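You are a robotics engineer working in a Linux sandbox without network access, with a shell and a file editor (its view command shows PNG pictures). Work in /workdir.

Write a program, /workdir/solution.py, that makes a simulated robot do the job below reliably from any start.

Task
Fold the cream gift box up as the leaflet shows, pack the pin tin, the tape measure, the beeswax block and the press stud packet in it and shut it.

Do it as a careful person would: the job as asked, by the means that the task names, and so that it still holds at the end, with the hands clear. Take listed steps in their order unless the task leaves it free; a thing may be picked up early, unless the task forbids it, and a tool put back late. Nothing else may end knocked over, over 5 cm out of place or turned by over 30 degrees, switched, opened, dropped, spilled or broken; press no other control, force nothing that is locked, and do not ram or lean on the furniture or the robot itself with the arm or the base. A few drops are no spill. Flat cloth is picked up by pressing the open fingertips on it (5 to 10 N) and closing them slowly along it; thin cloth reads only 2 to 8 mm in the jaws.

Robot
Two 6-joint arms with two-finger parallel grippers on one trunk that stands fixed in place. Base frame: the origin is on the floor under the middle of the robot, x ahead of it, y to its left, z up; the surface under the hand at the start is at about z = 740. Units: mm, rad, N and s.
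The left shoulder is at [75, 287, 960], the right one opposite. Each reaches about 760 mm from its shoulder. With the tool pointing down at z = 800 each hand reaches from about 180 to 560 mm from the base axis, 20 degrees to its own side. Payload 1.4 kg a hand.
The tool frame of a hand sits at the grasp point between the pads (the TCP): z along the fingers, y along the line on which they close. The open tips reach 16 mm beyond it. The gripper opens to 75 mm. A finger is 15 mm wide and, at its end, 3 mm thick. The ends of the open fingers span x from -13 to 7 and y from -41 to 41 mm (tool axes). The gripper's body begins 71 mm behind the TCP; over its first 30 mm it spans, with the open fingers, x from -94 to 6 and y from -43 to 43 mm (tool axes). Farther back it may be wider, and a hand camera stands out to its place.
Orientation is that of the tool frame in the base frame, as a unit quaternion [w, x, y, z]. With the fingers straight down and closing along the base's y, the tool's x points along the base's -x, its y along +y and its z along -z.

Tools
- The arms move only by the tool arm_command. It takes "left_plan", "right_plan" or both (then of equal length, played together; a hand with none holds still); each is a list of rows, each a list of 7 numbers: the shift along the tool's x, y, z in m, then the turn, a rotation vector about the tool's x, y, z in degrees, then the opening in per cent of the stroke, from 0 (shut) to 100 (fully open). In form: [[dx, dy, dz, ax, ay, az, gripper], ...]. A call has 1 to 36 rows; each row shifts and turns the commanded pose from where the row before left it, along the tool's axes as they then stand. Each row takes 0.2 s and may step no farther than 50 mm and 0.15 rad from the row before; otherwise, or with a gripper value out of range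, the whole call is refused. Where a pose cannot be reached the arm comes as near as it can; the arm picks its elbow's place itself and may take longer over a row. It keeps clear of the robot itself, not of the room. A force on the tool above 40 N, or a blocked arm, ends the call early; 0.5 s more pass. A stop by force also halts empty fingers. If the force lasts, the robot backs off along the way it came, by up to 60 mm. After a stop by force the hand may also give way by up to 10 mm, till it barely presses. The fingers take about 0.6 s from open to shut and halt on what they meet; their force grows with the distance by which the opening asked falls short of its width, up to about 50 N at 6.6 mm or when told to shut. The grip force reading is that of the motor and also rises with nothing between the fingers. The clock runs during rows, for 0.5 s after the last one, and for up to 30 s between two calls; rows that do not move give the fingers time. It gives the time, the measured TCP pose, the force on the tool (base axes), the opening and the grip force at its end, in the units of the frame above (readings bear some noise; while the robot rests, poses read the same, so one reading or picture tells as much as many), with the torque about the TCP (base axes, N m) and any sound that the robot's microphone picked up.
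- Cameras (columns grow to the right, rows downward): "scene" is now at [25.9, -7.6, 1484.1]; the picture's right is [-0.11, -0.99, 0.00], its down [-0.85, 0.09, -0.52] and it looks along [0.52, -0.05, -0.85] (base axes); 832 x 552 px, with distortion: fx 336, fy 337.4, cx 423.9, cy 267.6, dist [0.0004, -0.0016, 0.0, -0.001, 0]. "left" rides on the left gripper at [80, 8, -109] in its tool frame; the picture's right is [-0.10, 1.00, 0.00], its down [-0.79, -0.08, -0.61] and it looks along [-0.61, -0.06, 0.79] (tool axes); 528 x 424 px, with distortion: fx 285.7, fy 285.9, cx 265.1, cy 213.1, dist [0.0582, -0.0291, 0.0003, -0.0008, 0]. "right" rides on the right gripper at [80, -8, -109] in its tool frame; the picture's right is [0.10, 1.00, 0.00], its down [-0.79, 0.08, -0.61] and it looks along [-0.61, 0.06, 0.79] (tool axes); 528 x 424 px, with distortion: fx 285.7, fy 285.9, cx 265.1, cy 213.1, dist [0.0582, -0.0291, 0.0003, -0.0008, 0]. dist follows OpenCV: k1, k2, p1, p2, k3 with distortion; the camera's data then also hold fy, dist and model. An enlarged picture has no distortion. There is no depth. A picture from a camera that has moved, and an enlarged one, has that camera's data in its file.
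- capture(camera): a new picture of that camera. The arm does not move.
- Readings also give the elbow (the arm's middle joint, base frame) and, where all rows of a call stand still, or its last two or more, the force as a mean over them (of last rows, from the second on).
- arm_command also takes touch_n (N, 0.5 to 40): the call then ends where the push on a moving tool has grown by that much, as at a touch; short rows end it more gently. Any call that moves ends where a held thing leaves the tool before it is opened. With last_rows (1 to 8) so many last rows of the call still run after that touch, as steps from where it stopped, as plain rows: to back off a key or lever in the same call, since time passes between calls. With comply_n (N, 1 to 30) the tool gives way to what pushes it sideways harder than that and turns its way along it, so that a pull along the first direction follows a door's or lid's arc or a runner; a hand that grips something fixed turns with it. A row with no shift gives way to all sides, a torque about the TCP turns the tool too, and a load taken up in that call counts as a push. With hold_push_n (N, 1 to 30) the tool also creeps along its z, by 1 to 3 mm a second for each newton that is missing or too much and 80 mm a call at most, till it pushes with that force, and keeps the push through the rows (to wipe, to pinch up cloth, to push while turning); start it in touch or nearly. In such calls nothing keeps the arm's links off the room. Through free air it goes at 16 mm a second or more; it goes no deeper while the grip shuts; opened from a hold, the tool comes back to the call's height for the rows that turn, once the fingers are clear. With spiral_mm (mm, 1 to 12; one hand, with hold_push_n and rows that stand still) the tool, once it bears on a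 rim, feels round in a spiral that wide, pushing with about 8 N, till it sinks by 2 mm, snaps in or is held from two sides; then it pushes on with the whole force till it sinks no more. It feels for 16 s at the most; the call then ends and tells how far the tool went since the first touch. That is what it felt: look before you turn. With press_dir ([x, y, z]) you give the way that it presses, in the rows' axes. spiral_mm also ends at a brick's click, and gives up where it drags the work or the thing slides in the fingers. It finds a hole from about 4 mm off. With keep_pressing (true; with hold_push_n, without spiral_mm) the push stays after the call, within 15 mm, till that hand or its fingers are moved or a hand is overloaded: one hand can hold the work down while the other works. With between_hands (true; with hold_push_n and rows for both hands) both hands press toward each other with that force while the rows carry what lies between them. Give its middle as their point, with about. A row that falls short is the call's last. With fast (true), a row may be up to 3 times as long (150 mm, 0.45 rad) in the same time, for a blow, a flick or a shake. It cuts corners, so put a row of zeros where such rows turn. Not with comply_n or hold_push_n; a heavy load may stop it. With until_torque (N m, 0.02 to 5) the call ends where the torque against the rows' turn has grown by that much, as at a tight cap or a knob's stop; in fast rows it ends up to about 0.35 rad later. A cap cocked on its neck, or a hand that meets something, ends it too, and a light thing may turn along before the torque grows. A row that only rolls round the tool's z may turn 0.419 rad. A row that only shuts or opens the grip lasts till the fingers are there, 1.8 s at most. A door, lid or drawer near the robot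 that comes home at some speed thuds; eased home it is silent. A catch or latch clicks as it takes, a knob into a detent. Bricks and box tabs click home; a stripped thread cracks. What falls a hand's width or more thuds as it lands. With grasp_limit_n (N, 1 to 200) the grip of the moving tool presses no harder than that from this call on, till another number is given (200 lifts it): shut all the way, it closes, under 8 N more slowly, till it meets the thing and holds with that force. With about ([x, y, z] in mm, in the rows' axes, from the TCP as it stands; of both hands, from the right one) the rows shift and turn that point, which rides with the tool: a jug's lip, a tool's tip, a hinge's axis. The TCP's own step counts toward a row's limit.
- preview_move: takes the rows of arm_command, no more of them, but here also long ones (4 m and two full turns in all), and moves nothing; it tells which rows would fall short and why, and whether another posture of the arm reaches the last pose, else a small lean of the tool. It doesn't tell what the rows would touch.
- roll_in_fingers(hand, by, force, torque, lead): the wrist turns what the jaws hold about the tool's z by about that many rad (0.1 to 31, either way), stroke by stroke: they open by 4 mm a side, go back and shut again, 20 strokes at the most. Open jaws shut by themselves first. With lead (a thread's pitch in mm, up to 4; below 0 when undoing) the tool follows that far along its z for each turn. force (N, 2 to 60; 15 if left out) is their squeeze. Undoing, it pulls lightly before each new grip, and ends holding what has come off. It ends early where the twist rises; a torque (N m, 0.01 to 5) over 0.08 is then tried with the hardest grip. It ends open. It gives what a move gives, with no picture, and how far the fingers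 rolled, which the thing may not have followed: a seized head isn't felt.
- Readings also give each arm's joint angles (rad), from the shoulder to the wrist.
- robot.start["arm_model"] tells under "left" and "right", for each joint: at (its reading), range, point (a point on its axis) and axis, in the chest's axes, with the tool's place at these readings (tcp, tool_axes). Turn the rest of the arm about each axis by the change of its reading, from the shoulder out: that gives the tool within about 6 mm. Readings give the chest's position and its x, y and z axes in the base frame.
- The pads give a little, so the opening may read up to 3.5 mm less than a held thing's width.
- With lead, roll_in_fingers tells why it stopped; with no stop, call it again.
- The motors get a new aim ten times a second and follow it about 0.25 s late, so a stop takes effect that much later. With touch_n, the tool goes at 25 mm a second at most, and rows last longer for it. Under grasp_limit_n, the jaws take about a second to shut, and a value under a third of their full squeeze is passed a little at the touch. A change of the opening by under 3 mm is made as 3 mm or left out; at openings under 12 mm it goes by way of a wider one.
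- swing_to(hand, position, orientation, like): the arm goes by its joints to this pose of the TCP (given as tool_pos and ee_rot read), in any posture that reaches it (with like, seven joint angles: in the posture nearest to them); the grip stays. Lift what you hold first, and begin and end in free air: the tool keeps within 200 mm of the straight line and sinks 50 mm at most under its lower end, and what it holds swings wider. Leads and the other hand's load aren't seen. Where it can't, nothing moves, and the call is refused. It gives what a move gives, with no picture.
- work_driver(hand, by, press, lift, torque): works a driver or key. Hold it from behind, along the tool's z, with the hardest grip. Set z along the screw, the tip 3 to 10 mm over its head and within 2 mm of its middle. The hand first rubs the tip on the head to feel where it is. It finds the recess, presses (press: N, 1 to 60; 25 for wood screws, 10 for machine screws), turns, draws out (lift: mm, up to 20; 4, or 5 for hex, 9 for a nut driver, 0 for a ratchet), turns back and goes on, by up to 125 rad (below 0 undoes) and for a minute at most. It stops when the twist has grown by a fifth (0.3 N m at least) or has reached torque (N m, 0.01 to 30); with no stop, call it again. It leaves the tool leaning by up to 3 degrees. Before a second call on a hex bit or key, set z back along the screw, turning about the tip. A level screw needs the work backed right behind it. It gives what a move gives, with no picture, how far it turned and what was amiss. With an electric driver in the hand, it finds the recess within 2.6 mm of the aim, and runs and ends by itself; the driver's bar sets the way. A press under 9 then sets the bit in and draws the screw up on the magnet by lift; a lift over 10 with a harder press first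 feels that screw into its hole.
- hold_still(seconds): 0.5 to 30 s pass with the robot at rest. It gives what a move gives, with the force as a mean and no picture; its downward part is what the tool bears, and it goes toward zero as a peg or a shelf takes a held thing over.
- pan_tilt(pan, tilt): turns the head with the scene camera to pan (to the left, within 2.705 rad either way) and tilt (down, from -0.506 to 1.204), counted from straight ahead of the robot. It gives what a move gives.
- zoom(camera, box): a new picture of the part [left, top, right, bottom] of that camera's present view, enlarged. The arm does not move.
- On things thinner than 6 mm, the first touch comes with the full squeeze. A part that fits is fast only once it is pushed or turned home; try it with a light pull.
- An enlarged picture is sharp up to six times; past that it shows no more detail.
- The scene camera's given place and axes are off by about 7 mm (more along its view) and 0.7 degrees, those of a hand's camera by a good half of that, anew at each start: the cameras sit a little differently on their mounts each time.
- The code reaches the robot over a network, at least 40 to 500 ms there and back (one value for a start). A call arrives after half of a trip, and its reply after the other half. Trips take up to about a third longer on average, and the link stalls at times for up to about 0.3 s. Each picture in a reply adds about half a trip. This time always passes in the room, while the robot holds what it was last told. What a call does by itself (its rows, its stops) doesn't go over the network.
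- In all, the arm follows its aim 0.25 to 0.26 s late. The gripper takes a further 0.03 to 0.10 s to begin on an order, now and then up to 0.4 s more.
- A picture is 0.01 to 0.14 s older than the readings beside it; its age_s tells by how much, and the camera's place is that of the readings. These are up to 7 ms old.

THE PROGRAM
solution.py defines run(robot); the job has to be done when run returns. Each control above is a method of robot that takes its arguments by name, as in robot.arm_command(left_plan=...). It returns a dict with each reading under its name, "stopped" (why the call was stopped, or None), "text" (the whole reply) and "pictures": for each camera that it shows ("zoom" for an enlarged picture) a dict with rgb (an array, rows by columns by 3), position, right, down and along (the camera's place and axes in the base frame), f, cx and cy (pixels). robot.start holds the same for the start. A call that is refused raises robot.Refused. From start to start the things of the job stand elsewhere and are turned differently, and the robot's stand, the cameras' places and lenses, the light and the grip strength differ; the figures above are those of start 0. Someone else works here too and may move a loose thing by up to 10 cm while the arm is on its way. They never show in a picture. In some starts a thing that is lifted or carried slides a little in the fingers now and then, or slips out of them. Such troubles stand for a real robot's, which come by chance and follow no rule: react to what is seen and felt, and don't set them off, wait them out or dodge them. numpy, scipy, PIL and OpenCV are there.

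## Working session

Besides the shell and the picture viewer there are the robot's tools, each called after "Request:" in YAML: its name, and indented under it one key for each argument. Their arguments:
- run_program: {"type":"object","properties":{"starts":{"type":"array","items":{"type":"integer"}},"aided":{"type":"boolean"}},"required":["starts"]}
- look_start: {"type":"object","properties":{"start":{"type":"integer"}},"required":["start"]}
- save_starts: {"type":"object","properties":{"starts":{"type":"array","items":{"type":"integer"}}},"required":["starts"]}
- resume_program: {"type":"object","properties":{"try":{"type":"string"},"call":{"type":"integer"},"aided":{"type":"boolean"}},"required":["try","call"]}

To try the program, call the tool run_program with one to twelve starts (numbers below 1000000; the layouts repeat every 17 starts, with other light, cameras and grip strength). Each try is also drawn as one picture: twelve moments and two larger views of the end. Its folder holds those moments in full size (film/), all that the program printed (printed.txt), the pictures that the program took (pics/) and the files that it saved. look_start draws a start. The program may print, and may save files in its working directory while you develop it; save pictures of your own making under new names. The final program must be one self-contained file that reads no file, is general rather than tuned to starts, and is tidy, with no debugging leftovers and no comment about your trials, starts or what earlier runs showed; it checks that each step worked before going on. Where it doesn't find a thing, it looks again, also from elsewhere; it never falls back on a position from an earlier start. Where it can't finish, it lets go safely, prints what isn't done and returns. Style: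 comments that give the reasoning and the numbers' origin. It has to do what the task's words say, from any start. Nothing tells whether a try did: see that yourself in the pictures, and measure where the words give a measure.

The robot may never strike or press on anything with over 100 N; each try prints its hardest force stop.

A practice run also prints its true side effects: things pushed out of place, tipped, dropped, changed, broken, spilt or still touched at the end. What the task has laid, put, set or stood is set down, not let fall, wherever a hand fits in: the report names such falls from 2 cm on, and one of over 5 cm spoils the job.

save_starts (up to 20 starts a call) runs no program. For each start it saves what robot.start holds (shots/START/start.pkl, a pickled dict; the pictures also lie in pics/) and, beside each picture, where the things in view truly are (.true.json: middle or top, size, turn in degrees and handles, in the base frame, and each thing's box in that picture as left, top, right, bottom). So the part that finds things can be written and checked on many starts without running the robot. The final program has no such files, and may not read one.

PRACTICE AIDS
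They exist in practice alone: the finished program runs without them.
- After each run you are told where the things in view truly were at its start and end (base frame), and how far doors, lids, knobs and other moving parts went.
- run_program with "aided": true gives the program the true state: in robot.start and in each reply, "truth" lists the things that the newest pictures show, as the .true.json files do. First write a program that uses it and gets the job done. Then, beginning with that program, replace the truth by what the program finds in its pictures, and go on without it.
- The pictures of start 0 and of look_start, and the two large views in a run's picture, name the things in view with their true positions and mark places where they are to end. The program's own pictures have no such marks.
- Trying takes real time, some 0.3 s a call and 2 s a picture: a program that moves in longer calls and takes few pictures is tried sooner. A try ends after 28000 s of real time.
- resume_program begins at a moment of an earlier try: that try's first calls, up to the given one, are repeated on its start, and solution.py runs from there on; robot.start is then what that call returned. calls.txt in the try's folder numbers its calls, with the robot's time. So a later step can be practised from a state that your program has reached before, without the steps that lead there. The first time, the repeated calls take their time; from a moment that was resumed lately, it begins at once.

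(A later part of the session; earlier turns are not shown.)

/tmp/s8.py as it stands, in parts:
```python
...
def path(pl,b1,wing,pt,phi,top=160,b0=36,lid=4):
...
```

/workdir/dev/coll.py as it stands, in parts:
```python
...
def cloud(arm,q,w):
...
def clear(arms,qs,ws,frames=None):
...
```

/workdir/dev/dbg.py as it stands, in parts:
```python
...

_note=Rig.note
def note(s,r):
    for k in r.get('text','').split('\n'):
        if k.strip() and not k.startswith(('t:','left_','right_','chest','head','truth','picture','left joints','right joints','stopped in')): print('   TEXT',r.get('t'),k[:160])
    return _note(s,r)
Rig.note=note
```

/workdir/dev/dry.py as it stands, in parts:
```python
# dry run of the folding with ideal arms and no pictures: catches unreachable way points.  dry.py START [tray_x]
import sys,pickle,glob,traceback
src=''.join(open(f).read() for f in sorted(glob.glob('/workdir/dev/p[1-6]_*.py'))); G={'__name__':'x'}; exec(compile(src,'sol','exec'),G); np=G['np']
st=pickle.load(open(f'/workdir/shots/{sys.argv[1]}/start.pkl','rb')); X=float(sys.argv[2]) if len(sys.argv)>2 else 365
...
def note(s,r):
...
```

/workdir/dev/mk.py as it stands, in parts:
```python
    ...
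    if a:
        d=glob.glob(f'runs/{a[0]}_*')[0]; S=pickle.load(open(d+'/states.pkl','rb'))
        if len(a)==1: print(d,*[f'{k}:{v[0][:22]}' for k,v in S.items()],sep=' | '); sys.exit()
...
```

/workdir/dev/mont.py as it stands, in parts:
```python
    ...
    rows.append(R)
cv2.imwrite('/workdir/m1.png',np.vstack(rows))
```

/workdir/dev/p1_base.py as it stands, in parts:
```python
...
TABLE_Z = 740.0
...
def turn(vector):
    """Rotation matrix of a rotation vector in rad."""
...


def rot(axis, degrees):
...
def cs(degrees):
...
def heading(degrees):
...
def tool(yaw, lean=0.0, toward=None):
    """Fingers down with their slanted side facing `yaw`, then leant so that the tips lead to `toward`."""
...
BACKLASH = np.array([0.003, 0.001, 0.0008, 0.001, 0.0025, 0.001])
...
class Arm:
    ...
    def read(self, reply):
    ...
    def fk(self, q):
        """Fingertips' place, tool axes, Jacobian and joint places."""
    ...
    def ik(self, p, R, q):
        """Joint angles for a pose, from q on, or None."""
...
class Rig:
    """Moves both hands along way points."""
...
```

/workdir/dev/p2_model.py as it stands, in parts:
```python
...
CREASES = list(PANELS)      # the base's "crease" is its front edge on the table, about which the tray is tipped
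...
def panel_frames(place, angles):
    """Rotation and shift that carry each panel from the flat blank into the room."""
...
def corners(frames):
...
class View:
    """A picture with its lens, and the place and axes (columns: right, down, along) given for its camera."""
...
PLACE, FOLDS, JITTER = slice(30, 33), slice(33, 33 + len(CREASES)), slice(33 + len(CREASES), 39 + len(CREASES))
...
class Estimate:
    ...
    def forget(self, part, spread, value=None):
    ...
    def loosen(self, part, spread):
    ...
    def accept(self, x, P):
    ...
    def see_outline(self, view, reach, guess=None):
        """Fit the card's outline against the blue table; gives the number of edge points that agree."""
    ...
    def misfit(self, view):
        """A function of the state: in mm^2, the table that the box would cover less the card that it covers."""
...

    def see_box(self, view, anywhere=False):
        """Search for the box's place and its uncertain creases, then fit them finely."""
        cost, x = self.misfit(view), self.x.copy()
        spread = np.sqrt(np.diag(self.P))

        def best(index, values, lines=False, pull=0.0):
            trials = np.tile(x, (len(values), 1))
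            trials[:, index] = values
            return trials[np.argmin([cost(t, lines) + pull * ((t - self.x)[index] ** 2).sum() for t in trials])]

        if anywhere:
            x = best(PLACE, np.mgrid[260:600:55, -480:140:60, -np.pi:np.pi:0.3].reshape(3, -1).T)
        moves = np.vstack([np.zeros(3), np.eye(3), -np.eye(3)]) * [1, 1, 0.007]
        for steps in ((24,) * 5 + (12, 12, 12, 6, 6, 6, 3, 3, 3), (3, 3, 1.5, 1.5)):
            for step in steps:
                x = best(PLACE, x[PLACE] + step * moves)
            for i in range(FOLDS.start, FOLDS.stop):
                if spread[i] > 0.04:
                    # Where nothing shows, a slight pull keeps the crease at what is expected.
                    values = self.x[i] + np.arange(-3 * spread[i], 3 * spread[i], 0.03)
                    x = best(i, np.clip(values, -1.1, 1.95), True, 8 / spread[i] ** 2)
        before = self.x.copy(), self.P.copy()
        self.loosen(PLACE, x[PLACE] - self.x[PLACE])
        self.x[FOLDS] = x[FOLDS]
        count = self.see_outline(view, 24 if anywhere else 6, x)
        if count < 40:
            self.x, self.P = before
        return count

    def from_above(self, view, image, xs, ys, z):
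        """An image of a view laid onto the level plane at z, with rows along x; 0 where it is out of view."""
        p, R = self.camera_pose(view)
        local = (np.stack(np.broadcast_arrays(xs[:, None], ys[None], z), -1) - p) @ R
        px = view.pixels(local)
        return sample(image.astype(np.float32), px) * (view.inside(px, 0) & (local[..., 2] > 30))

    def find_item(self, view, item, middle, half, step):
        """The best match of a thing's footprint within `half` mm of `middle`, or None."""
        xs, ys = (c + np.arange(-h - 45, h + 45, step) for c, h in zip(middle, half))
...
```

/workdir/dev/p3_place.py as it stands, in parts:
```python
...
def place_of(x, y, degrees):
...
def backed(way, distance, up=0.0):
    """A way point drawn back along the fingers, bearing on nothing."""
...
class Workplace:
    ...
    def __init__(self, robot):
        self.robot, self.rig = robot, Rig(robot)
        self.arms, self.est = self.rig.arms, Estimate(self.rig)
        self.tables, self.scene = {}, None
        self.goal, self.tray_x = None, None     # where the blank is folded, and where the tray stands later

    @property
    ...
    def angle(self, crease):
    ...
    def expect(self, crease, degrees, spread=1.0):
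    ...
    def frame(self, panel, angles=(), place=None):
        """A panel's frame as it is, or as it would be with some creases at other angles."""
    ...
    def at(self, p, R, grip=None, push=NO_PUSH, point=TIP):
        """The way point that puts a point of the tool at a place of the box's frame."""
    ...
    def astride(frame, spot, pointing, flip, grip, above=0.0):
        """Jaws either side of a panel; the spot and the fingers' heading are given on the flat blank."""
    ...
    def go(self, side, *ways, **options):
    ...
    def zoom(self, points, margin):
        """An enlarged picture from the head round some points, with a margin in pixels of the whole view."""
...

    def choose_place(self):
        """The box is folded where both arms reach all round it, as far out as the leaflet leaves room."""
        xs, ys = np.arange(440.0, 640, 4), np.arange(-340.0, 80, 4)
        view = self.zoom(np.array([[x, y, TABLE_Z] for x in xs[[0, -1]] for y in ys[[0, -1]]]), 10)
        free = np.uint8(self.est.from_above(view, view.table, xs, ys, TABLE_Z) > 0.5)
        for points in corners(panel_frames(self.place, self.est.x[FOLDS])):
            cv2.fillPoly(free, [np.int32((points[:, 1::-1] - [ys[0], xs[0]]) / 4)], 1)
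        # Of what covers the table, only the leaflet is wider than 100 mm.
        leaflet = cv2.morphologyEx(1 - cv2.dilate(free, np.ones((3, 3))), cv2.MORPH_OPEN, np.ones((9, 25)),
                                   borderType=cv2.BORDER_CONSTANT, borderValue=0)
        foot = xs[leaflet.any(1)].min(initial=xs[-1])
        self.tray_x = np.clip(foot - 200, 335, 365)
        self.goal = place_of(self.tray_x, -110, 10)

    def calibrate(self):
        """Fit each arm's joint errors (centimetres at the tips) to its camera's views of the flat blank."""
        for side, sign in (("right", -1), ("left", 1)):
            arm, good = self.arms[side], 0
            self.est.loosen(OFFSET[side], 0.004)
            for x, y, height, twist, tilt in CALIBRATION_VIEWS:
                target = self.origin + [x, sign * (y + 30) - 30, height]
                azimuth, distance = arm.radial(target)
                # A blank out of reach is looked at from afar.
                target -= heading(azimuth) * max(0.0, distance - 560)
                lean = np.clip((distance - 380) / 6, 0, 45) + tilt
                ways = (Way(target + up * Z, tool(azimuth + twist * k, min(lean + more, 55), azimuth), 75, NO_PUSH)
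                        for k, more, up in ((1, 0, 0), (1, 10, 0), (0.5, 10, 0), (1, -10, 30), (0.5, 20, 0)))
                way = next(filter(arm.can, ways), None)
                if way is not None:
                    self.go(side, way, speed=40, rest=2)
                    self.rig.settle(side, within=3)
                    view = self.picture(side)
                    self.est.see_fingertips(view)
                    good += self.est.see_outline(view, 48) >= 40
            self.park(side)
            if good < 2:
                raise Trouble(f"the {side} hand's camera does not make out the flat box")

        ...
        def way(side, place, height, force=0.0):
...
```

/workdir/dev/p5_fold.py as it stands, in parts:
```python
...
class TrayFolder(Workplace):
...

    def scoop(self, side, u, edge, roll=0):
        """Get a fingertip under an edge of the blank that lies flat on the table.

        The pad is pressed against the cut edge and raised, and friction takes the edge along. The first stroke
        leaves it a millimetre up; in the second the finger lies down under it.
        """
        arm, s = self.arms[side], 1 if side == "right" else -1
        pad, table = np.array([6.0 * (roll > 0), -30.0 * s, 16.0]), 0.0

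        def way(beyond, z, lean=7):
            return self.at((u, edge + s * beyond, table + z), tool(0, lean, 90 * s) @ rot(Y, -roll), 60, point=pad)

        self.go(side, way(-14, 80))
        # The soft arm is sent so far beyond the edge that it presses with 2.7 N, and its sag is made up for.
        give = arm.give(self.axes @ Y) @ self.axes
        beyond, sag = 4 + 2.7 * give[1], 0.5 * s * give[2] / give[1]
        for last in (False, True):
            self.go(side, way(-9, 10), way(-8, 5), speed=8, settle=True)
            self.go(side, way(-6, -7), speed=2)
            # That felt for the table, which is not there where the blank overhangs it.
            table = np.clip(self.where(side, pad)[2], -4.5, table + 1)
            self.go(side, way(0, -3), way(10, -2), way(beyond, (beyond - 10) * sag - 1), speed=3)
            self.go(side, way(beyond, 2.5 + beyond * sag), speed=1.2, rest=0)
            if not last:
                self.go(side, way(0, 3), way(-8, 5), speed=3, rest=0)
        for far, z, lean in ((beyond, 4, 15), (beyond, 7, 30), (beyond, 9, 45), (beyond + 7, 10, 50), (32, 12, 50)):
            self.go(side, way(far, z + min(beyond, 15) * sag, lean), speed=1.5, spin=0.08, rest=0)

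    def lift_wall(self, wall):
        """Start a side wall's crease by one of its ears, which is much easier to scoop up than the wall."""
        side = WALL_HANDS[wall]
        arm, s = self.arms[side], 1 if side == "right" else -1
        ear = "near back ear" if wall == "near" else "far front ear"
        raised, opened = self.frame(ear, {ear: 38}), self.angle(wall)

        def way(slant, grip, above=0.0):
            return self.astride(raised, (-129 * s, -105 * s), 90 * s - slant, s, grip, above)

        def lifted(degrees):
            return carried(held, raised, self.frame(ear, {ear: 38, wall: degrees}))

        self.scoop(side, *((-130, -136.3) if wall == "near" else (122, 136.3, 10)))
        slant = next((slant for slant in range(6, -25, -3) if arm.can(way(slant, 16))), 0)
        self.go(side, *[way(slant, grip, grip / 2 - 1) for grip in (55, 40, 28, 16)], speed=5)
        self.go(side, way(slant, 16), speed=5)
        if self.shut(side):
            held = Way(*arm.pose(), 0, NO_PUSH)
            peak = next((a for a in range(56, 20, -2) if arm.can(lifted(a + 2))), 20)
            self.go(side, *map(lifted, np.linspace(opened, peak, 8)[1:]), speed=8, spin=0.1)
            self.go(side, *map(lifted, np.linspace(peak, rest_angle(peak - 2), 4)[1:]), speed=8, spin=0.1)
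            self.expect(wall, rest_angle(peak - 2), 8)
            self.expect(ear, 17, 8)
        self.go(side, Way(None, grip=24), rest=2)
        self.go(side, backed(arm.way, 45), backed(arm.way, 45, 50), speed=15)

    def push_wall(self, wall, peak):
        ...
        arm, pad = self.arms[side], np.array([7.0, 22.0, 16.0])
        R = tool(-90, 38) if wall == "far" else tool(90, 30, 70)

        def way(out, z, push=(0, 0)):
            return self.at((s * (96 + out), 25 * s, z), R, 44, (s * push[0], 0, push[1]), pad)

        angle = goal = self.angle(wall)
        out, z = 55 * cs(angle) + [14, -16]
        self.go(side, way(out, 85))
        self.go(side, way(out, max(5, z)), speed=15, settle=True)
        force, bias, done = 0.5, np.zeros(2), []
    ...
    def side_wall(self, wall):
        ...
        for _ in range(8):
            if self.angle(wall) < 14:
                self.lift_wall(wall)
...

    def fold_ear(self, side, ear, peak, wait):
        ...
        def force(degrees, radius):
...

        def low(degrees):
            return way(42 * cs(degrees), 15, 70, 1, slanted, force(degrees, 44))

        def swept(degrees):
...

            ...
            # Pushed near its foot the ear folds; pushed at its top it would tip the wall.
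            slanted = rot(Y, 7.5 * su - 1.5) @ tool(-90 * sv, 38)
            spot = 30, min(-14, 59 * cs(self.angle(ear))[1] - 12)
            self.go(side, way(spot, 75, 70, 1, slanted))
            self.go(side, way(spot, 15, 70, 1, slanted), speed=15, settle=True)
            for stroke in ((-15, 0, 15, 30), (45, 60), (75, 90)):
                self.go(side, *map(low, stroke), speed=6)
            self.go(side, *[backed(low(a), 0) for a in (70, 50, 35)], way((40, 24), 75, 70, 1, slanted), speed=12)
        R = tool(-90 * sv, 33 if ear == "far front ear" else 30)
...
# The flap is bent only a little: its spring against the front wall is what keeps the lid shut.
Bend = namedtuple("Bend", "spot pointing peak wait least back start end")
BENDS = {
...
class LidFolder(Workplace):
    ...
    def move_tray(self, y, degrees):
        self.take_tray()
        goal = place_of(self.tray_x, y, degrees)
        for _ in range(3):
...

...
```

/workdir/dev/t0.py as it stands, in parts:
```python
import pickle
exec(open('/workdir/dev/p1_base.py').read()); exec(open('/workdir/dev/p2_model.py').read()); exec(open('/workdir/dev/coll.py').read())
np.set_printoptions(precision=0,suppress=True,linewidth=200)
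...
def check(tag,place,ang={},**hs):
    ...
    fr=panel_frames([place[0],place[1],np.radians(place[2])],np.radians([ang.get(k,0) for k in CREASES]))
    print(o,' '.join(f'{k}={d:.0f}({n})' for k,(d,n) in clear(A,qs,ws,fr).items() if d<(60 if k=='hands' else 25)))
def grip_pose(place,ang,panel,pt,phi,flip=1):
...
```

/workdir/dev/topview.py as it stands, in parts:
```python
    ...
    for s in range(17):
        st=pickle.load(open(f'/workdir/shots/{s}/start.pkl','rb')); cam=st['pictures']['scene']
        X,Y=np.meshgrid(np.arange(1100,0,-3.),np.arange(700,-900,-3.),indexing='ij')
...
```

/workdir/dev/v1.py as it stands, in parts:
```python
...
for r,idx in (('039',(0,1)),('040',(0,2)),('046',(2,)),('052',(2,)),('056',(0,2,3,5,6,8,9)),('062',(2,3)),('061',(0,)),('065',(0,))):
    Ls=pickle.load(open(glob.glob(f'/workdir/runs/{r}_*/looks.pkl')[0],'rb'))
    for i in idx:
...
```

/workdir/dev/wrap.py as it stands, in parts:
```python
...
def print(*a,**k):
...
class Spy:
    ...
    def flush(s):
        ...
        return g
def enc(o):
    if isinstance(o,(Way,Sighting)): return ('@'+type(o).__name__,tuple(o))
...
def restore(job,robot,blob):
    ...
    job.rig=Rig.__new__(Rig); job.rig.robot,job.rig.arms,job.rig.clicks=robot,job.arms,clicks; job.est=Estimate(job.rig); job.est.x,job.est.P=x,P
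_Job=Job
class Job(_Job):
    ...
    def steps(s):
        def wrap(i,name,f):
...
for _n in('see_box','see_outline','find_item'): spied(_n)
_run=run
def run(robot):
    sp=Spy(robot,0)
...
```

View /workdir/runs/066_start1/film.png

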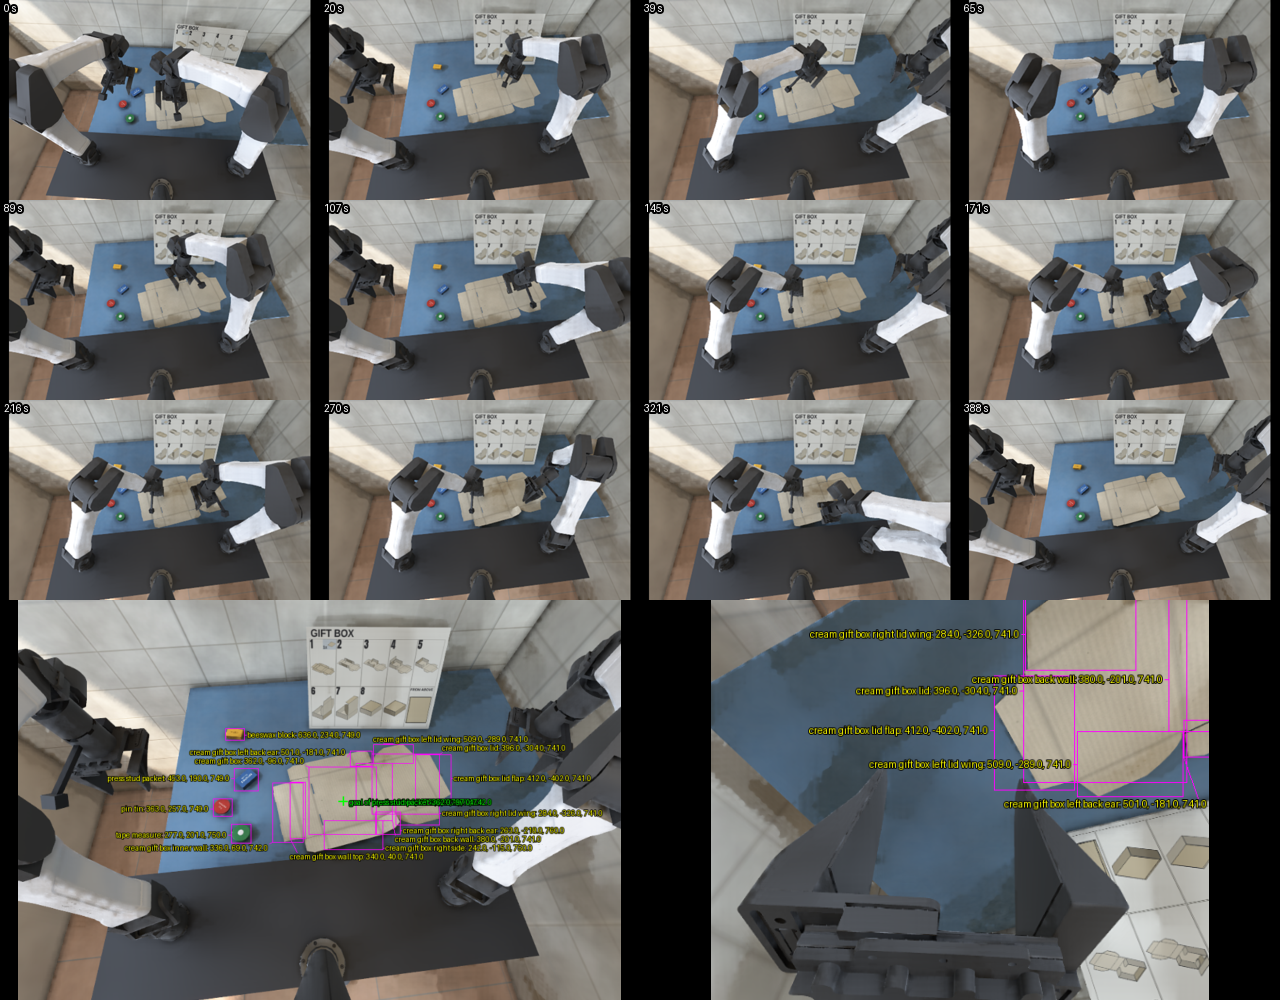

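```bash
cd /workdir; cat > dev/lab.py <<'E'
# offline helpers: exec this.  load(run,call) -> job restored from states.pkl / looks.pkl
import pickle,glob,json,sys,os,io
src=''.join(open(f).read() for f in sorted(glob.glob('/workdir/dev/p[1-6]_*.py'))); exec(compile(src,'sol','exec'))
exec(open('/workdir/dev/coll.py').read())
_w=open('/workdir/dev/wrap.py').read(); G={}
exec(_w[_w.index('def enc('):_w.index('_Job=Job')]); exec(_w[_w.index('TN={'):_w.index('LOGF=')])
np.set_printoptions(precision=1,suppress=True,linewidth=220)
class Dummy: n=0; ang={}
def rundir(run): return glob.glob(f'/workdir/runs/{run}*')[0]
def thaw(blob): j=Job.__new__(Job); restore(j,Dummy(),blob); return j
def load(run,call): return thaw(pickle.load(open(rundir(run)+'/states.pkl','rb'))[call][1])
def looks(run): return pickle.load(open(rundir(run)+'/looks.pkl','rb'))
def view_of(run,rec,job):
    from PIL import Image
    fs=sorted(glob.glob(rundir(run)+'/pics/*.png')); 
    f=[f for f in fs if int(os.path.basename(f).split('_')[0])==rec['n']][0]; d=json.load(open(f[:-4]+'.json')); d['rgb']=np.array(Image.open(f).convert('RGB')); return View(d,rec['camera'],job.tables)
def gaps(job,frames=None,**ways):
    qs={h:job.arms[h].ik(w.p,w.R,job.arms[h].aim+job.arms[h].offset) for h,w in ways.items()}
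    if any(q is None for q in qs.values()): return 'unreachable'
    return ' '.join(f'{k}={d:.0f}({n})' for k,(d,n) in clear(job.arms,{h:q-job.arms[h].offset for h,q in qs.items()},{h:w.grip for h,w in ways.items()},frames).items() if d<70)
E
python3 - <<'E'
p='/workdir/dev/wrap.py'; s=open(p).read()
s=s.replace("_run=run\n","_note=Rig.note\ndef note(s,r): _note(s,r); s.robot.flush(); return r\nRig.note=note\n_run=run\n"); open(p,'w').write(s)
exec(open('/workdir/dev/lab.py').read())
j=load('066',130); a=j.arms['right']
print(gaps(j,right=a.way), a.fk(a.q)[0], np.degrees(a.q))
for n,c in cloud(a,a.q,44).items(): i=np.argmin(c[:,0]-c[:,3]); print(n,c[i])
E
ls runs/066*/pics | head -8; cat runs/066*/pics/*5_zoom.json | head -c 600; grep -h "robot's body" runs/0{05,24,31,37}*/printed.txt | cut -c1-200; python3 -c "
import pickle; s=pickle.load(open('/workdir/shots/1/start.pkl','rb')); print([k for k in s]); print(s['text'][:1500])"
```

```text
rslab=18(finger) [ 224.6 -156.4  775.3] [ 33.8  -5.2 160.1   6.   69.9 -58. ]
finger [ 162.3 -115.4  871.9    0. ]
body [ 168.1 -127.6  901.     6. ]
cam [ 215.  -209.2  899.6    7. ]
wrist [ 179.8 -201.7 1026.7   33. ]
arm [  56.7 -302.2 1223.1   36. ]
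000_left.json
000_left.png
000_right.json
000_right.png
000_scene.json
000_scene.png
005_scene.json
005_scene.png
{"position": [20.6, -6.6, 1479.0], "right": [-0.0981, -0.9952, 0.0], "down": [-0.8864, 0.0874, -0.4547], "along": [0.4525, -0.0446, -0.8907], "f": 989.0, "cx": 262.8, "cy": 256.4, "age_s": 0.052}     None ["right hand out of reach, approached as far as the arm can: row 12 (row 12: the arm would meet the robot's body; short by 10.0 mm and 0.105 rad)"]
right hand would fall short: row 30, 31, 32, 33 (row 30: the arm would meet the robot's body; short by 11.0 mm and 0.0 rad; no clear posture reaches the last pose from here)
yaw0 [(-420, 742, 160, "robot's body"), (-250, 742, 200, "robot's body"), (-120, 742, 160, "robot's body"), (-250, 800, 210, "robot's body")]
yaw30 [(-420, 742, 190, "robot's body"), (-250, 742, 190, "robot's body"), (-120, 742, 190, "robot's body"), (-250, 800, 200, "robot's body")]
yaw-30 [(-420, 742, 180, "robot's body"), (-250, 742, 190, "robot's body"), (-120, 742, 190, "robot's body"), (-250, 800, 190, "robot's body")]
yaw90 [(-420, 742, 220, "robot's body"), (-250, 742, 220, "robot's body"), (-120, 742, 220, "robot's body"), (-250, 800, 210, "robot's body")]
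yaw90 l20 [(-420, 742, 250, "robot's body"), (-250, 742, 250, "robot's body"), (-120, 742, 250, "robot's body"), (-250, 800, 240, "robot's body")]
yaw90 l45 [(-420, 742, 310, "robot's body"), (-250, 742, 310, "robot's body"), (-120, 742, 310, "robot's body"), (-250, 800, 280, 'the shoulder')]
yaw0 side50 [(-420, 742, 'ok'), (-250, 742, 260, "robot's body"), (-120, 742, 260, "robot's body"), (-250, 800, 190, "robot's body")]
yaw0 l30 [(-420, 742, 320, "robot's body"), (-250, 742, 320, "robot's body"), (-120, 742, 320, "robot's body"), (-250, 800, 260, "robot's body")]
<run_path>.Trouble: right hand out of reach, approached as far as the arm can: row 1 (row 1: the arm would meet the robot's body; short by 5.0 mm and 0.017 rad)
<run_path>.Trouble: left hand out of reach, approached as far as the arm can: row 15 (row 15: the arm would meet the robot's body; short by 21.0 mm and 0.07 rad)
['stopped', 'text', 't', 'left_tool_pos', 'left_ee_rot', 'left_contact_force', 'left_moment', 'left_width', 'left_grasp_force', 'left_joint angles', 'left_elbow', 'right_tool_pos', 'right_ee_rot', 'right_contact_force', 'right_moment', 'right_width', 'right_grasp_force', 'right_joint angles', 'right_elbow', 'chest position', 'chest axes', 'head pan, tilt', 'pictures', 'arm_model']
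t: 0.0
left_tool_pos: [332.4, 214.4, 949.9]
left_ee_rot: [0.004, 0.003, 1.0, 0.001]
left_contact_force: [0.0, 0.9, -1.0]
left_moment: [-0.04, -0.02, -0.02]
left_width: 74.9
left_grasp_force: 0.1
left_joint angles: [0.267, 0.211, 0.0, 1.709, 1.215, 1.574, 0.26]
left_elbow: [133.0, 280.1, 1217.9]
right_tool_pos: [269.3, -24.5, 951.5]
right_ee_rot: [-0.002, -0.006, 1.0, 0.006]
right_contact_force: [-0.2, -0.1, 0.3]
right_moment: [0.05, 0.03, 0.0]
right_width: 74.9
right_grasp_force: 0.0
right_joint angles: [0.824, 0.394, 0.0, 1.464, 1.276, 1.56, 0.81]
right_elbow: [141.8, -211.1, 1204.1]
chest position: [0.1, 0.0, 960.2]
chest axes: [[1.0, -0.0002, 0.0], [0.0002, 1.0, 0.0], [0.0, 0.0, 1.0]]
head pan, tilt: [0.059, 1.051]
```

```bash
cd /workdir; cat > /tmp/f1.py <<'E'
exec(open('/workdir/dev/lab.py').read())
tiles=[]
for s in range(17):
    st=pickle.load(open(f'/workdir/shots/{s}/start.pkl','rb'))
    class R: start=st
    j=Job(R); v=View(st['pictures']['scene'],'scene',j.tables)
    xs,ys=np.arange(100.,800,4),np.arange(-500.,500,4)
    im=np.stack([j.est.from_above(v,v.rgb[...,k],xs,ys,740.) for k in range(3)],-1).astype(np.uint8).copy()
    for pts in corners(panel_frames(place_of(385,-110,10),np.zeros(len(CREASES)))):
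        cv2.polylines(im,[np.int32((pts[:,1::-1]-[ys[0],xs[0]])/4)],True,(255,0,0),1)
    im=im[::-1,::-1].copy(); cv2.putText(im,str(s),(3,14),0,.5,(255,255,0),1); tiles.append(im)
tiles+= [tiles[0]*0]*3
cv2.imwrite('/workdir/m1.png',np.vstack([np.hstack(tiles[i:i+5]) for i in range(0,20,5)])[...,::-1])
E
python3 /tmp/f1.py
```

```text
(no output)
```

View /workdir/m1.png

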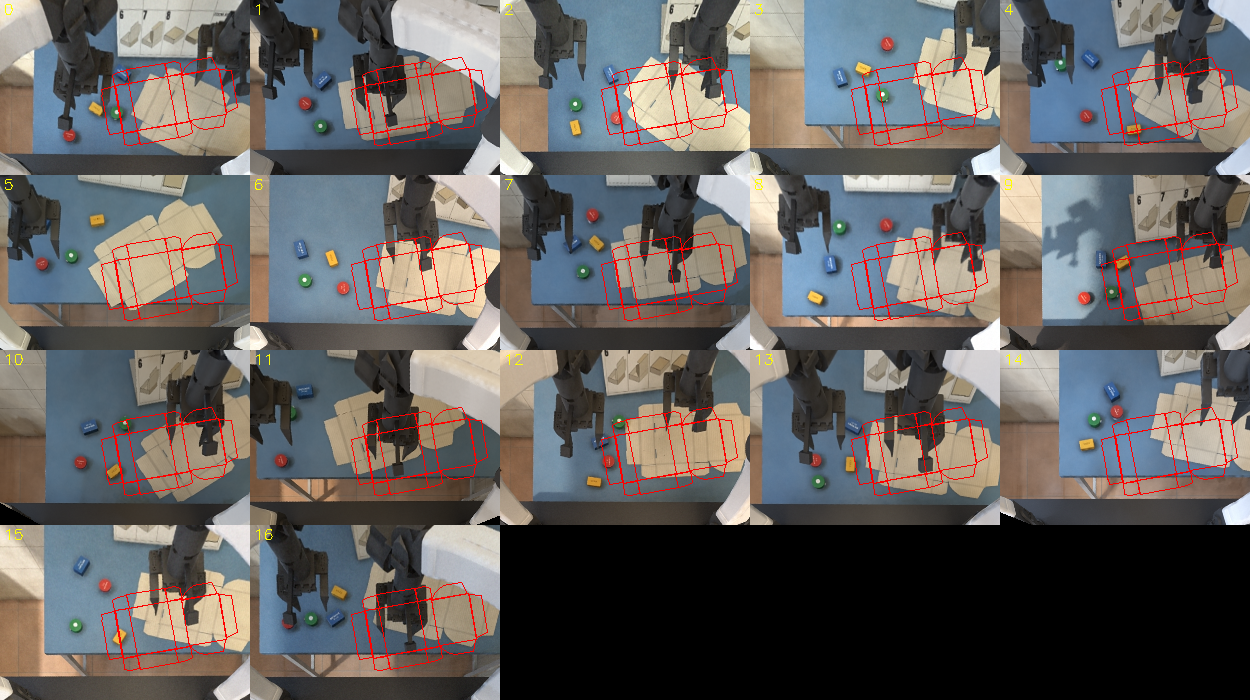

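```bash
cd /workdir; cat > dev/dry.py <<'E'
# dry run of the folding with ideal arms and no pictures: unreachable way points and least clearances.  dry.py X [first last]
exec(open('/workdir/dev/lab.py').read()); import traceback
st=pickle.load(open('/workdir/shots/1/start.pkl','rb')); GX=float(sys.argv[1]); first,last=(map(int,sys.argv[2:4]) if len(sys.argv)>2 else (6,99))
class Robot:
    start=st; rows=0; calls=0
    def arm_command(s,**k): s.rows+=len(next(iter(k.values()))); s.calls+=1; return dict(stopped=None,text='')
    def hold_still(s,**k): return {}
least={}
def note(s,r):
    f=sys._getframe(1)
    while f.f_code.co_name in('move','go','settle','wait','shut','let_go'): f=f.f_back
    for a in s.arms.values():
        q=a.ik(a.way.p,a.way.R,a.aim+a.offset); a.q=q-a.offset+BACKLASH*a.drag; a.width=max(a.grip,6 if a.side=='left' else 1.2)
    if cur[0]>=first:
        c=clear(s.arms,{h:a.q for h,a in s.arms.items()},{h:a.grip for h,a in s.arms.items()}); d=least.setdefault((cur[0],f.f_code.co_name),{})
        for h,a in s.arms.items(): m=np.degrees(np.minimum(a.q-a.limits[:,0],a.limits[:,1]-a.q)); c[h[0]+'lim']=(m.min(),'j%d'%(m.argmin()+1)); c[h[0]+'elbow']=(np.degrees(a.q[2]),'')
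        for k,v in c.items(): d[k]=min(d.get(k,(1e9,)),(v[0],v[1],f.f_lineno))
    s.clicks=2; return r
Rig.note=note; Job.look=lambda s:None
r=Robot(); j=Job(r); j.tray_x=min(GX,365); j.goal=place_of(GX,-110,10); j.est.x[PLACE]=j.goal
j.expect=lambda k,d,s=1:Job.expect(j,k,94 if k=='lid' and d>50 else d,s)
LIM=dict(hands=50,slab=42,own=30,tab=6,lim=9,elbow=45,leaf=-99)
for i,(name,f) in list(enumerate(j.steps()))[6:last]:
    cur=[i]
    if 'pack' in name: continue
    try: f()
    except Exception: print(name); traceback.print_exc(limit=-3)
print('dry',r.calls,r.rows)
for k,d in least.items():
    o=[f'{n}={v[0]:.0f}({v[1]})@{v[2]}' for n,v in d.items() if v[0]<LIM[n if n=='hands' else n[1:]]]
    if o: print(*k,*o)
E
python3 dev/dry.py 360; python3 dev/dry.py 388
```

```text
dry 294 2434
6 scoop rslab=9(cam)@1182
6 lift_wall rtab=-16(body)@1212 rslab=16(cam)@1207 rlim=8(j4)@1212
6 push_wall hands=39(body-finger)@1241 rslab=3(finger)@1231
7 push_wall hands=37(finger-body)@1241
8 fold_ear rlim=8(j6)@1303
10 fold_ear lslab=12(finger)@1303
11 fold_ear hands=45(finger-body)@1314
13 roll_inner_wall hands=48(wrist-body)@1388
13 release hands=42(wrist-body)@1161
14 raise_lid hands=27(wrist-finger)@1501 rslab=35(cam)@1499 rlim=6(j4)@1495
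15 bend rlim=7(j6)@1542
20 tuck_flap hands=49(finger-finger)@1618
dry 294 2432
6 scoop rslab=33(cam)@1185
6 lift_wall rtab=-9(body)@1212 rslab=29(cam)@1207 rlim=7(j4)@1212
6 push_wall hands=39(body-finger)@1241 rslab=32(finger)@1231
7 push_wall hands=37(finger-body)@1241
9 fold_ear hands=50(body-finger)@1314
10 fold_ear lslab=40(finger)@1303
11 fold_ear hands=45(finger-body)@1314
13 release hands=45(wrist-body)@1161
14 raise_lid hands=27(wrist-finger)@1501 rslab=39(cam)@1499 rlim=6(j4)@1495
15 bend rlim=7(j6)@1542
20 tuck_flap hands=49(finger-finger)@1618
```

```bash
cd /workdir; cat > /tmp/f2.py <<'E'
exec(open('/workdir/dev/lab.py').read())
j=load('066',73)
for a in j.arms.values(): a.offset[:]=0
for wall,side,s,ear in (('near','right',1,'near back ear'),('far','left',-1,'far front ear')):
  for GX in (360,388):
    j.est.x[PLACE]=place_of(GX,-110,10)
    hold=j.at((30,45,2),tool(-20,33,-65),0) if s>0 else j.at((-30,-45,2),tool(0,28,55),0)
    for ea in (38,48,58):
        for slant in (12,0,-12):
            o={}
            for w in (0,16,32,48):
                way=j.astride(j.frame(ear,{ear:ea,wall:w}),(-129*s,-105*s),90*s-slant,s,0); ways={side:way,('left' if s>0 else 'right'):hold}
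                qs={h:j.arms[h].ik(x.p,x.R,np.array([0,.7,1.8,.6*(s if h==side else 0),1.2,0])) for h,x in ways.items()}
                if any(q is None for q in qs.values()): o['X%d'%w]=0; continue
                c=clear(j.arms,qs,{h:0 for h in qs}); a=j.arms[side]; m=np.degrees(np.minimum(qs[side]-a.limits[:,0],a.limits[:,1]-qs[side])); c[side[0]+'lim']=(m.min(),); c[side[0]+'elb']=(np.degrees(qs[side][2]),)
                for k in ('hands',)+tuple(side[0]+x for x in('tab','slab','own','lim','elb')): o[k]=min(o.get(k,1e9),round(c[k][0]))
            print(wall,GX,ea,slant,o)
E
python3 /tmp/f2.py | tr -d "':{},"
```

```text
near 360 38 12 hands 185 rtab 5 rslab -11 rown 48 rlim 22 relb 103
near 360 38 0 hands 183 rtab -18 rslab 17 rown 75 rlim 6 relb 89
near 360 38 -12 hands 168 rtab -39 rslab 48 rown 72 rlim -9 relb 75
near 360 48 12 hands 173 rtab 19 rslab -14 rown 37 rlim 21 relb 101
near 360 48 0 hands 166 rtab -4 rslab 17 rown 65 rlim 7 relb 88
near 360 48 -12 hands 150 rtab -27 rslab 49 rown 69 rlim -8 relb 74
near 360 58 12 hands 150 rtab 33 rslab -3 rown 30 rlim 20 relb 99
near 360 58 0 hands 145 rtab 8 rslab 24 rown 58 rlim 6 relb 86
near 360 58 -12 hands 132 rtab -17 rslab 55 rown 66 rlim -8 relb 72
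near 388 38 12 hands 185 rtab 5 rslab 17 rown 74 rlim 17 relb 94
near 388 38 0 hands 183 rtab -18 rslab 45 rown 87 rlim 0 relb 79
near 388 38 -12 hands 168 rtab -39 rslab 76 rown 53 rlim -17 relb 62
near 388 48 12 hands 173 rtab 19 rslab 14 rown 64 rlim 16 relb 92
near 388 48 0 hands 166 rtab -4 rslab 43 rown 85 rlim 0 relb 77
near 388 48 -12 hands 150 rtab -27 rslab 75 rown 49 rlim -16 relb 60
near 388 58 12 hands 150 rtab 33 rslab 14 rown 58 rlim 15 relb 89
near 388 58 0 hands 145 rtab 8 rslab 46 rown 84 rlim 0 relb 74
near 388 58 -12 hands 132 rtab -17 rslab 78 rown 45 rlim -16 relb 58
far 360 38 12 hands 177 ltab 24 lslab 156 lown 214 llim 37 lelb 73
far 360 38 0 hands 177 ltab 10 lslab 136 lown 254 llim 30 lelb 95
far 360 38 -12 hands 176 ltab -17 lslab 91 lown 229 llim 5 lelb 110
far 360 48 12 hands 163 ltab 42 lslab 143 lown 201 llim 46 lelb 65
far 360 48 0 hands 164 ltab 24 lslab 134 lown 253 llim 39 lelb 88
far 360 48 -12 hands 164 ltab -5 lslab 89 lown 238 llim 15 lelb 104
far 360 58 12 hands 142 ltab 58 lslab 134 lown 184 llim 37 lelb 54
far 360 58 0 hands 142 ltab 35 lslab 125 lown 245 llim 46 lelb 79
far 360 58 -12 hands 142 ltab 4 lslab 95 lown 248 llim 27 lelb 96
far 388 38 12 hands 177 ltab 24 lslab 184 lown 196 llim 36 lelb 59
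far 388 38 0 hands 177 ltab 10 lslab 161 lown 253 llim 34 lelb 85
far 388 38 -12 hands 176 ltab -17 lslab 118 lown 242 llim 10 lelb 101
far 388 48 12 hands 163 ltab 42 lslab 171 lown 180 llim 40 lelb 48
far 388 48 0 hands 164 ltab 24 lslab 160 lown 245 llim 43 lelb 77
far 388 48 -12 hands 164 ltab -5 lslab 114 lown 249 llim 20 lelb 95
far 388 58 12 hands 142 ltab 58 lslab 162 lown 153 llim 23 lelb 29
far 388 58 0 hands 142 ltab 35 lslab 153 lown 232 llim 52 lelb 67
far 388 58 -12 hands 142 ltab 4 lslab 117 lown 259 llim 30 lelb 87
```

```bash
cd /workdir; python3 - <<'E'
def sub(p,*pairs):
    s=open(p).read()
    for a,b in zip(pairs[::2],pairs[1::2]):
        assert s.count(a)==1,(a,s.count(a)); s=s.replace(a,b)
    open(p,'w').write(s)
open('/workdir/dev/ed.py','w').write('''def sub(p,*pairs):
    import glob
    p=glob.glob(f'/workdir/dev/{p}*.py')[0]; s=open(p).read()
    for a,b in zip(pairs[::2],pairs[1::2]):
        assert s.count(a)==1,(a,s.count(a)); s=s.replace(a,b)
    open(p,'w').write(s)
def between(p,a,b,new):
    import glob
    p=glob.glob(f'/workdir/dev/{p}*.py')[0]; s=open(p).read(); assert s.count(a)==1,(a,s.count(a)); i=s.index(a); k=s.index(b,i) if b else len(s)
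    open(p,'w').write(s[:i]+new+s[k:])
''')
exec(open('/workdir/dev/ed.py').read())
between('p3','    def choose_place','    def calibrate','''    def choose_place(self):
        """The box is folded where both arms reach all round it, as far out as the leaflet leaves room."""
        xs, ys = np.arange(400.0, 680, 4), np.arange(-480.0, 160, 4)
        view = self.zoom(np.array([[x, y, TABLE_Z] for x in xs[[0, -1]] for y in ys[[0, -1]]]), 10)
        free = np.uint8(self.est.from_above(view, view.table, xs, ys, TABLE_Z) > 0.5)
        for points in corners(panel_frames(self.place, self.est.x[FOLDS])):
            cv2.fillPoly(free, [np.int32((points[:, 1::-1] - [ys[0], xs[0]]) / 4)], 1)
        # Of what covers the table, only the leaflet is wider than 140 mm.
        leaflet = cv2.morphologyEx(1 - cv2.morphologyEx(free, cv2.MORPH_CLOSE, np.ones((4, 4))), cv2.MORPH_OPEN,
                                   np.ones((9, 35)), borderType=cv2.BORDER_CONSTANT, borderValue=0)
        room = 4 * cv2.distanceTransform(1 - leaflet, cv2.DIST_L2, 5)
        # The blank's far edge, and the fingers that push the far wall and its ears.
        outermost = np.array([(140, -263), (140, -191), (150, -116), (151, -50), (165, 25), (160, 110)])
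        for x in range(390, 350, -5):
            self.goal = place_of(x, -110, 10)
            cells = (self.goal[:2] + outermost @ turn(-Z * self.goal[2])[:2, :2] - [xs[0], ys[0]]) / 4
            if room[tuple(np.int32(cells).T)].min() > 14:
                break

''')
sub('p3',"        self.goal, self.tray_x = None, None     # where the blank is folded, and where the tray stands later\n","        self.goal = None        # where the blank is folded\n")
sub('p5',"place_of(self.tray_x, y, degrees)","place_of(TRAY_X, y, degrees)",
"Bend = namedtuple(","TRAY_X = 365.0\nBend = namedtuple(",
"def scoop(self, side, u, edge, roll=0):","def scoop(self, side, u, edge, rolls=(0, 0)):",
"""        leaves it a millimetre up; in the second the finger lies down under it.
""","""        leaves it a millimetre up; in the second the finger lies down under it. `rolls` tilt the hand sideways,
        upright and lying down, where the reach or the robot's stand asks for that.
""",
"np.array([6.0 * (roll > 0), -30.0 * s, 16.0]), 0.0","np.array([6.0 * (rolls[0] > 0), -30.0 * s, 16.0]), 0.0",
"""            return self.at((u, edge + s * beyond, table + z), tool(0, lean, 90 * s) @ rot(Y, -roll), 60, point=pad)
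""","""            R = tool(0, lean, 90 * s) @ rot(Y, -np.interp(lean, [7, 30], rolls))
            return self.at((u, edge + s * beyond, table + z), R, 60, point=pad)
""",
"""*((-130, -136.3) if wall == "near" else (122, 136.3, 10)))""","""*((-126, -136.3, (0, -7)) if wall == "near" else (122, 136.3, (10, 10))))""",
"""raised, opened = self.frame(ear, {ear: 38}), self.angle(wall)""","""raised, opened = self.frame(ear, {ear: 48}), self.angle(wall)     # so steep that the hand clears the table""",
"{ear: 38, wall: degrees}","{ear: 48, wall: degrees}","range(56, 20, -2)","range(52, 20, -2)","self.expect(ear, 17, 8)","self.expect(ear, 25, 8)",
"""        R = tool(-90, 38) if wall == "far" else tool(90, 30, 70)

        def way(out, z, push=(0, 0)):
            return self.at((s * (96 + out), 25 * s, z), R, 44, (s * push[0], 0, push[1]), pad)
""","""
        def way(out, z, push=(0, 0)):
            # The right hand leans toward the robot, away from the left one, as soon as the stand leaves room.
            R = tool(-90, 38) if wall == "far" else tool(90, 30, np.interp(out, [20, 60], [70, 90]))
            return self.at((s * (96 + out), 25 * s, z), R, 44, (s * push[0], 0, push[1]), pad)
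""",
"55 * cs(angle) + [14, -16]","55 * cs(angle) + [11, -16]",
"""        def low(degrees):
            return way(42 * cs(degrees), 15, 70, 1, slanted, force(degrees, 44))
""","""        def low(spot, z, push=(0, 0)):
            # Tilted so that the pad's end touches first, but not toward the robot's stand while that is near.
            tilt = 6 if wall == "far" else np.interp(spot[1], [-40, -10], [0, -9])
            return way(spot, z, 70, 1, rot(Y, tilt) @ tool(-90 * sv, 38), push)
""",
"""            slanted = rot(Y, 7.5 * su - 1.5) @ tool(-90 * sv, 38)
""","",
"""            self.go(side, way(spot, 75, 70, 1, slanted))
            self.go(side, way(spot, 15, 70, 1, slanted), speed=15, settle=True)
""","""            self.go(side, low(spot, 75))
            self.go(side, low(spot, 15), speed=15, settle=True)
""",
"*map(low, stroke), speed=6)","*[low(42 * cs(a), 15, force(a, 44)) for a in stroke], speed=6)",
"*[backed(low(a), 0) for a in (70, 50, 35)], way((40, 24), 75, 70, 1, slanted), speed=12)","*[low(42 * cs(a), 15) for a in (70, 50, 35)], low((40, 24), 75), speed=12)",
"if self.angle(wall) < 14:","if self.angle(wall) < 12:")
sub('dry',"j.tray_x=min(GX,365); ","")
E
python3 dev/dry.py 362 6 12; python3 dev/dry.py 390 6 12
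cat > /tmp/f3.py <<'E'
exec(open('/workdir/dev/lab.py').read())
import time
for s in range(17):
    st=pickle.load(open(f'/workdir/shots/{s}/start.pkl','rb')); T=[t for t in json.load(open(f'/workdir/shots/{s}/pics/000_scene.true.json'))['things'] if t['name']=='cream gift box']
    class R: start=st
    j=Job(R); v=View(st['pictures']['scene'],'scene',j.tables); j.zoom=lambda *a:v
    j.est.forget(PLACE, [300, 300, 3], [400, -150, 0]); t=time.time(); n=j.est.see_box(v,True); j.choose_place()
    print(s,n,j.place*[1,1,57.3],[(*t['centre'][:2],t['yaw']%360-180) for t in T],j.goal[0],'%.1f'%(time.time()-t))
E
python3 /tmp/f3.py
```

```text
dry 160 1313
6 scoop rslab=14(cam)@1189
6 lift_wall rtab=-2(body)@1219 rslab=18(cam)@1215 rlim=8(j4)@1219
6 push_wall hands=39(body-finger)@1249 rslab=26(finger)@1239
7 push_wall hands=37(finger-body)@1249
9 fold_ear hands=50(body-finger)@1323
10 fold_ear lslab=21(finger)@1312
11 fold_ear hands=45(finger-body)@1323
dry 160 1311
6 scoop rslab=38(cam)@1192
6 lift_wall rslab=30(cam)@1215 rlim=8(j4)@1219
6 push_wall hands=39(body-finger)@1249
7 push_wall hands=36(finger-body)@1249
9 fold_ear hands=50(body-finger)@1323
11 fold_ear hands=45(finger-body)@1323
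0 0 [ 400. -150.    0.] [(353.0, -239.0, -24.0)] 365.0 1.1
1 262 [400.2 -65.5   9.4] [(390.0, -72.0, 9.0)] 355.0 1.2
2 116 [ 281.  -307.6  143.2] [(373.0, -191.0, -37.0)] 355.0 1.2
3 279 [ 485.5 -360.1  -16.1] [(480.0, -363.0, -16.0)] 390.0 1.2
4 253 [ 438.5 -228.1  -28.9] [(430.0, -228.0, -29.0)] 390.0 1.2
5 172 [ 532.  -184.2 -151.4] [(445.0, -65.0, 31.0)] 390.0 1.2
6 87 [ 381.8 -349.8  172.1] [(395.0, -215.0, -10.0)] 380.0 1.2
7 313 [ 473.6 -149.4    9.1] [(467.0, -157.0, 9.0)] 390.0 1.2
8 118 [ 360.5 -383.7  165.6] [(407.0, -252.0, -14.0)] 355.0 1.2
9 187 [ 310.6 -250.3   15. ] [(302.0, -260.0, 15.0)] 360.0 1.2
10 90 [ 327.  -241.6  -56.5] [(388.0, -258.0, 33.0)] 355.0 1.2
11 38 [ 400. -150.    0.] [(472.0, -11.0, 16.0)] 355.0 1.2
12 0 [ 400. -150.    0.] [(444.0, -202.0, 3.0)] 355.0 1.2
13 40 [ 380.8 -167.8  -92.7] [(393.0, -185.0, -9.0)] 390.0 1.2
14 39 [ 400. -150.    0.] [(483.0, -303.0, -12.0)] 355.0 1.2
15 14 [ 400. -150.    0.] [(478.0, -244.0, -12.0)] 360.0 1.2
16 20 [ 400. -150.    0.] [(507.0, -151.0, -14.0)] 355.0 1.2sol:843: RuntimeWarning: overflow encountered in multiply
```

```bash
cd /workdir; python3 - <<'E'
exec(open('/workdir/dev/ed.py').read())
between('p2','    def see_box','    def from_above','''    def see_box(self, view, anywhere=False):
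        """Search for the box's place and its uncertain creases, then fit them finely."""
        cost, spread = self.misfit(view), np.sqrt(np.diag(self.P))
        moves = np.vstack([np.zeros(3), np.eye(3), -np.eye(3)]) * [1, 1, 0.007]

        def ranked(x, index, values, lines=False, pull=0.0):
            trials = np.tile(x, (len(values), 1))
            trials[:, index] = values
            return trials[np.argsort([cost(t, lines) + pull * ((t - self.x)[index] ** 2).sum() for t in trials],
                                     kind="stable")]

        def climb(x, steps):
            for step in steps:
                x = ranked(x, PLACE, x[PLACE] + step * moves)[0]
            for i in range(FOLDS.start, FOLDS.stop):
                if spread[i] > 0.04:
                    # Where nothing shows, a slight pull keeps the crease at what is expected.
                    values = self.x[i] + np.arange(-3 * spread[i], 3 * spread[i], 0.03)
                    x = ranked(x, i, np.clip(values, -1.1, 1.95), True, 8 / spread[i] ** 2)[0]
            return x

        starts = [self.x]
        if anywhere:
            # The blank is nearly symmetric, and the floor has the card's colour too: try the best of each heading.
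            starts = [ranked(self.x, PLACE, [(x, y, yaw) for x in range(260, 600, 45) for y in range(-480, 140, 45)])[0]
                      for yaw in np.arange(-np.pi, np.pi, 0.3)]
        found = [climb(climb(x, (24,) * 5 + (12, 12, 12, 6, 6, 6, 3, 3, 3)), (3, 3, 1.5, 1.5)) for x in starts]
        before, fits = (self.x, self.P), [(39, self.x, self.P)]     # fewer than 40 edge points prove nothing
        for x in sorted(found, key=lambda x: cost(x, False))[:8]:
            self.x, self.P = (a.copy() for a in before)
            self.loosen(PLACE, x[PLACE] - self.x[PLACE])
            self.x[FOLDS] = x[FOLDS]
            fits.append((self.see_outline(view, 24 if anywhere else 6, x), self.x, self.P))
        count, x, P = max(fits, key=lambda fit: fit[0])
        self.accept(x, P)
        return count

''')
sub('p3',"room = 4 * cv2.distanceTransform(1 - leaflet, cv2.DIST_L2, 5)","room = cv2.distanceTransform(1 - leaflet, cv2.DIST_L2, 5)",
"if room[tuple(np.int32(cells).T)].min() > 14:","if room[tuple(np.int32(cells).T)].min() > 14 / 4:","for x in range(390, 350, -5):","for x in range(390, 355, -5):")
E
python3 /tmp/f3.py
```

```text
0 255 [ 353.3 -237.1  -25.1] [(353.0, -239.0, -24.0)] 380.0 3.5
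1 262 [400.2 -65.4   9.4] [(390.0, -72.0, 9.0)] 360.0 3.7
2 244 [ 376.9 -200.8  -36.9] [(373.0, -191.0, -37.0)] 360.0 3.7
3 280 [ 485.5 -360.1  -16.1] [(480.0, -363.0, -16.0)] 390.0 3.6
4 253 [ 438.5 -228.1  -28.9] [(430.0, -228.0, -29.0)] 390.0 3.7
5 332 [450.9 -62.4  31.1] [(445.0, -65.0, 31.0)] 390.0 3.7
6 240 [ 400.7 -211.9  -10.8] [(395.0, -215.0, -10.0)] 390.0 3.8
7 313 [ 473.5 -149.4    9.1] [(467.0, -157.0, 9.0)] 390.0 3.9
8 231 [ 407.3 -251.5  -14.5] [(407.0, -252.0, -14.0)] 360.0 3.9
9 187 [ 310.6 -250.3   15. ] [(302.0, -260.0, 15.0)] 360.0 3.7
10 90 [ 326.9 -241.1  -56.4] [(388.0, -258.0, 33.0)] 360.0 3.8
11 57 [ 133.     9.2 -182.1] [(472.0, -11.0, 16.0)] 360.0 3.8
12 39 [ 400. -150.    0.] [(444.0, -202.0, 3.0)] 360.0 3.4
13 39 [ 400. -150.    0.] [(393.0, -185.0, -9.0)] 375.0 3.6
14 39 [ 400. -150.    0.] [(483.0, -303.0, -12.0)] 360.0 3.7
15 39 [ 400. -150.    0.] [(478.0, -244.0, -12.0)] 360.0 3.6
16 47 [ 131.  -182.  -182.3] [(507.0, -151.0, -14.0)] 360.0 3.7
```

```bash
cd /workdir; cat > /tmp/f4.py <<'E'
exec(open('/workdir/dev/lab.py').read())
tiles=[]
for s in (10,11,12,14,15,16):
    st=pickle.load(open(f'/workdir/shots/{s}/start.pkl','rb')); T=[t for t in json.load(open(f'/workdir/shots/{s}/pics/000_scene.true.json'))['things'] if t['name']=='cream gift box'][0]
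    class R: start=st
    j=Job(R); v=View(st['pictures']['scene'],'scene',j.tables)
    j.est.forget(PLACE, [300, 300, 3], [400, -150, 0]); c=j.est.misfit(v); x=j.est.x.copy(); x[PLACE]=place_of(*T['centre'][:2],T['yaw']%360-180)
    im=v.rgb.copy(); im[v.card]=(im[v.card]*.5+[127,0,0]); im[v.table]=im[v.table]*.5+[0,0,127]
    print(s,j.tables,c(x,False),j.est.see_outline(v,24,x))
    tiles.append(im[40:400,130:700])
cv2.imwrite('/workdir/m1.png',cv2.resize(np.vstack([np.hstack(tiles[i:i+3]) for i in (0,3)]),None,fx=.75,fy=.75)[...,::-1])
E
python3 /tmp/f4.py
```

```text
10 {'scene': array([-0.2,  0.1], dtype=float32)} -97699.80510456229 299
11 {} -109818.9278239657 237
12 {} -113997.79173790695 254
14 {'scene': array([-0.2,  0.2], dtype=float32)} -79338.47633483619 304
15 {} -101389.03954524269 292
16 {'scene': array([-0.2,  0.2], dtype=float32)} -74328.31710184382 201
```

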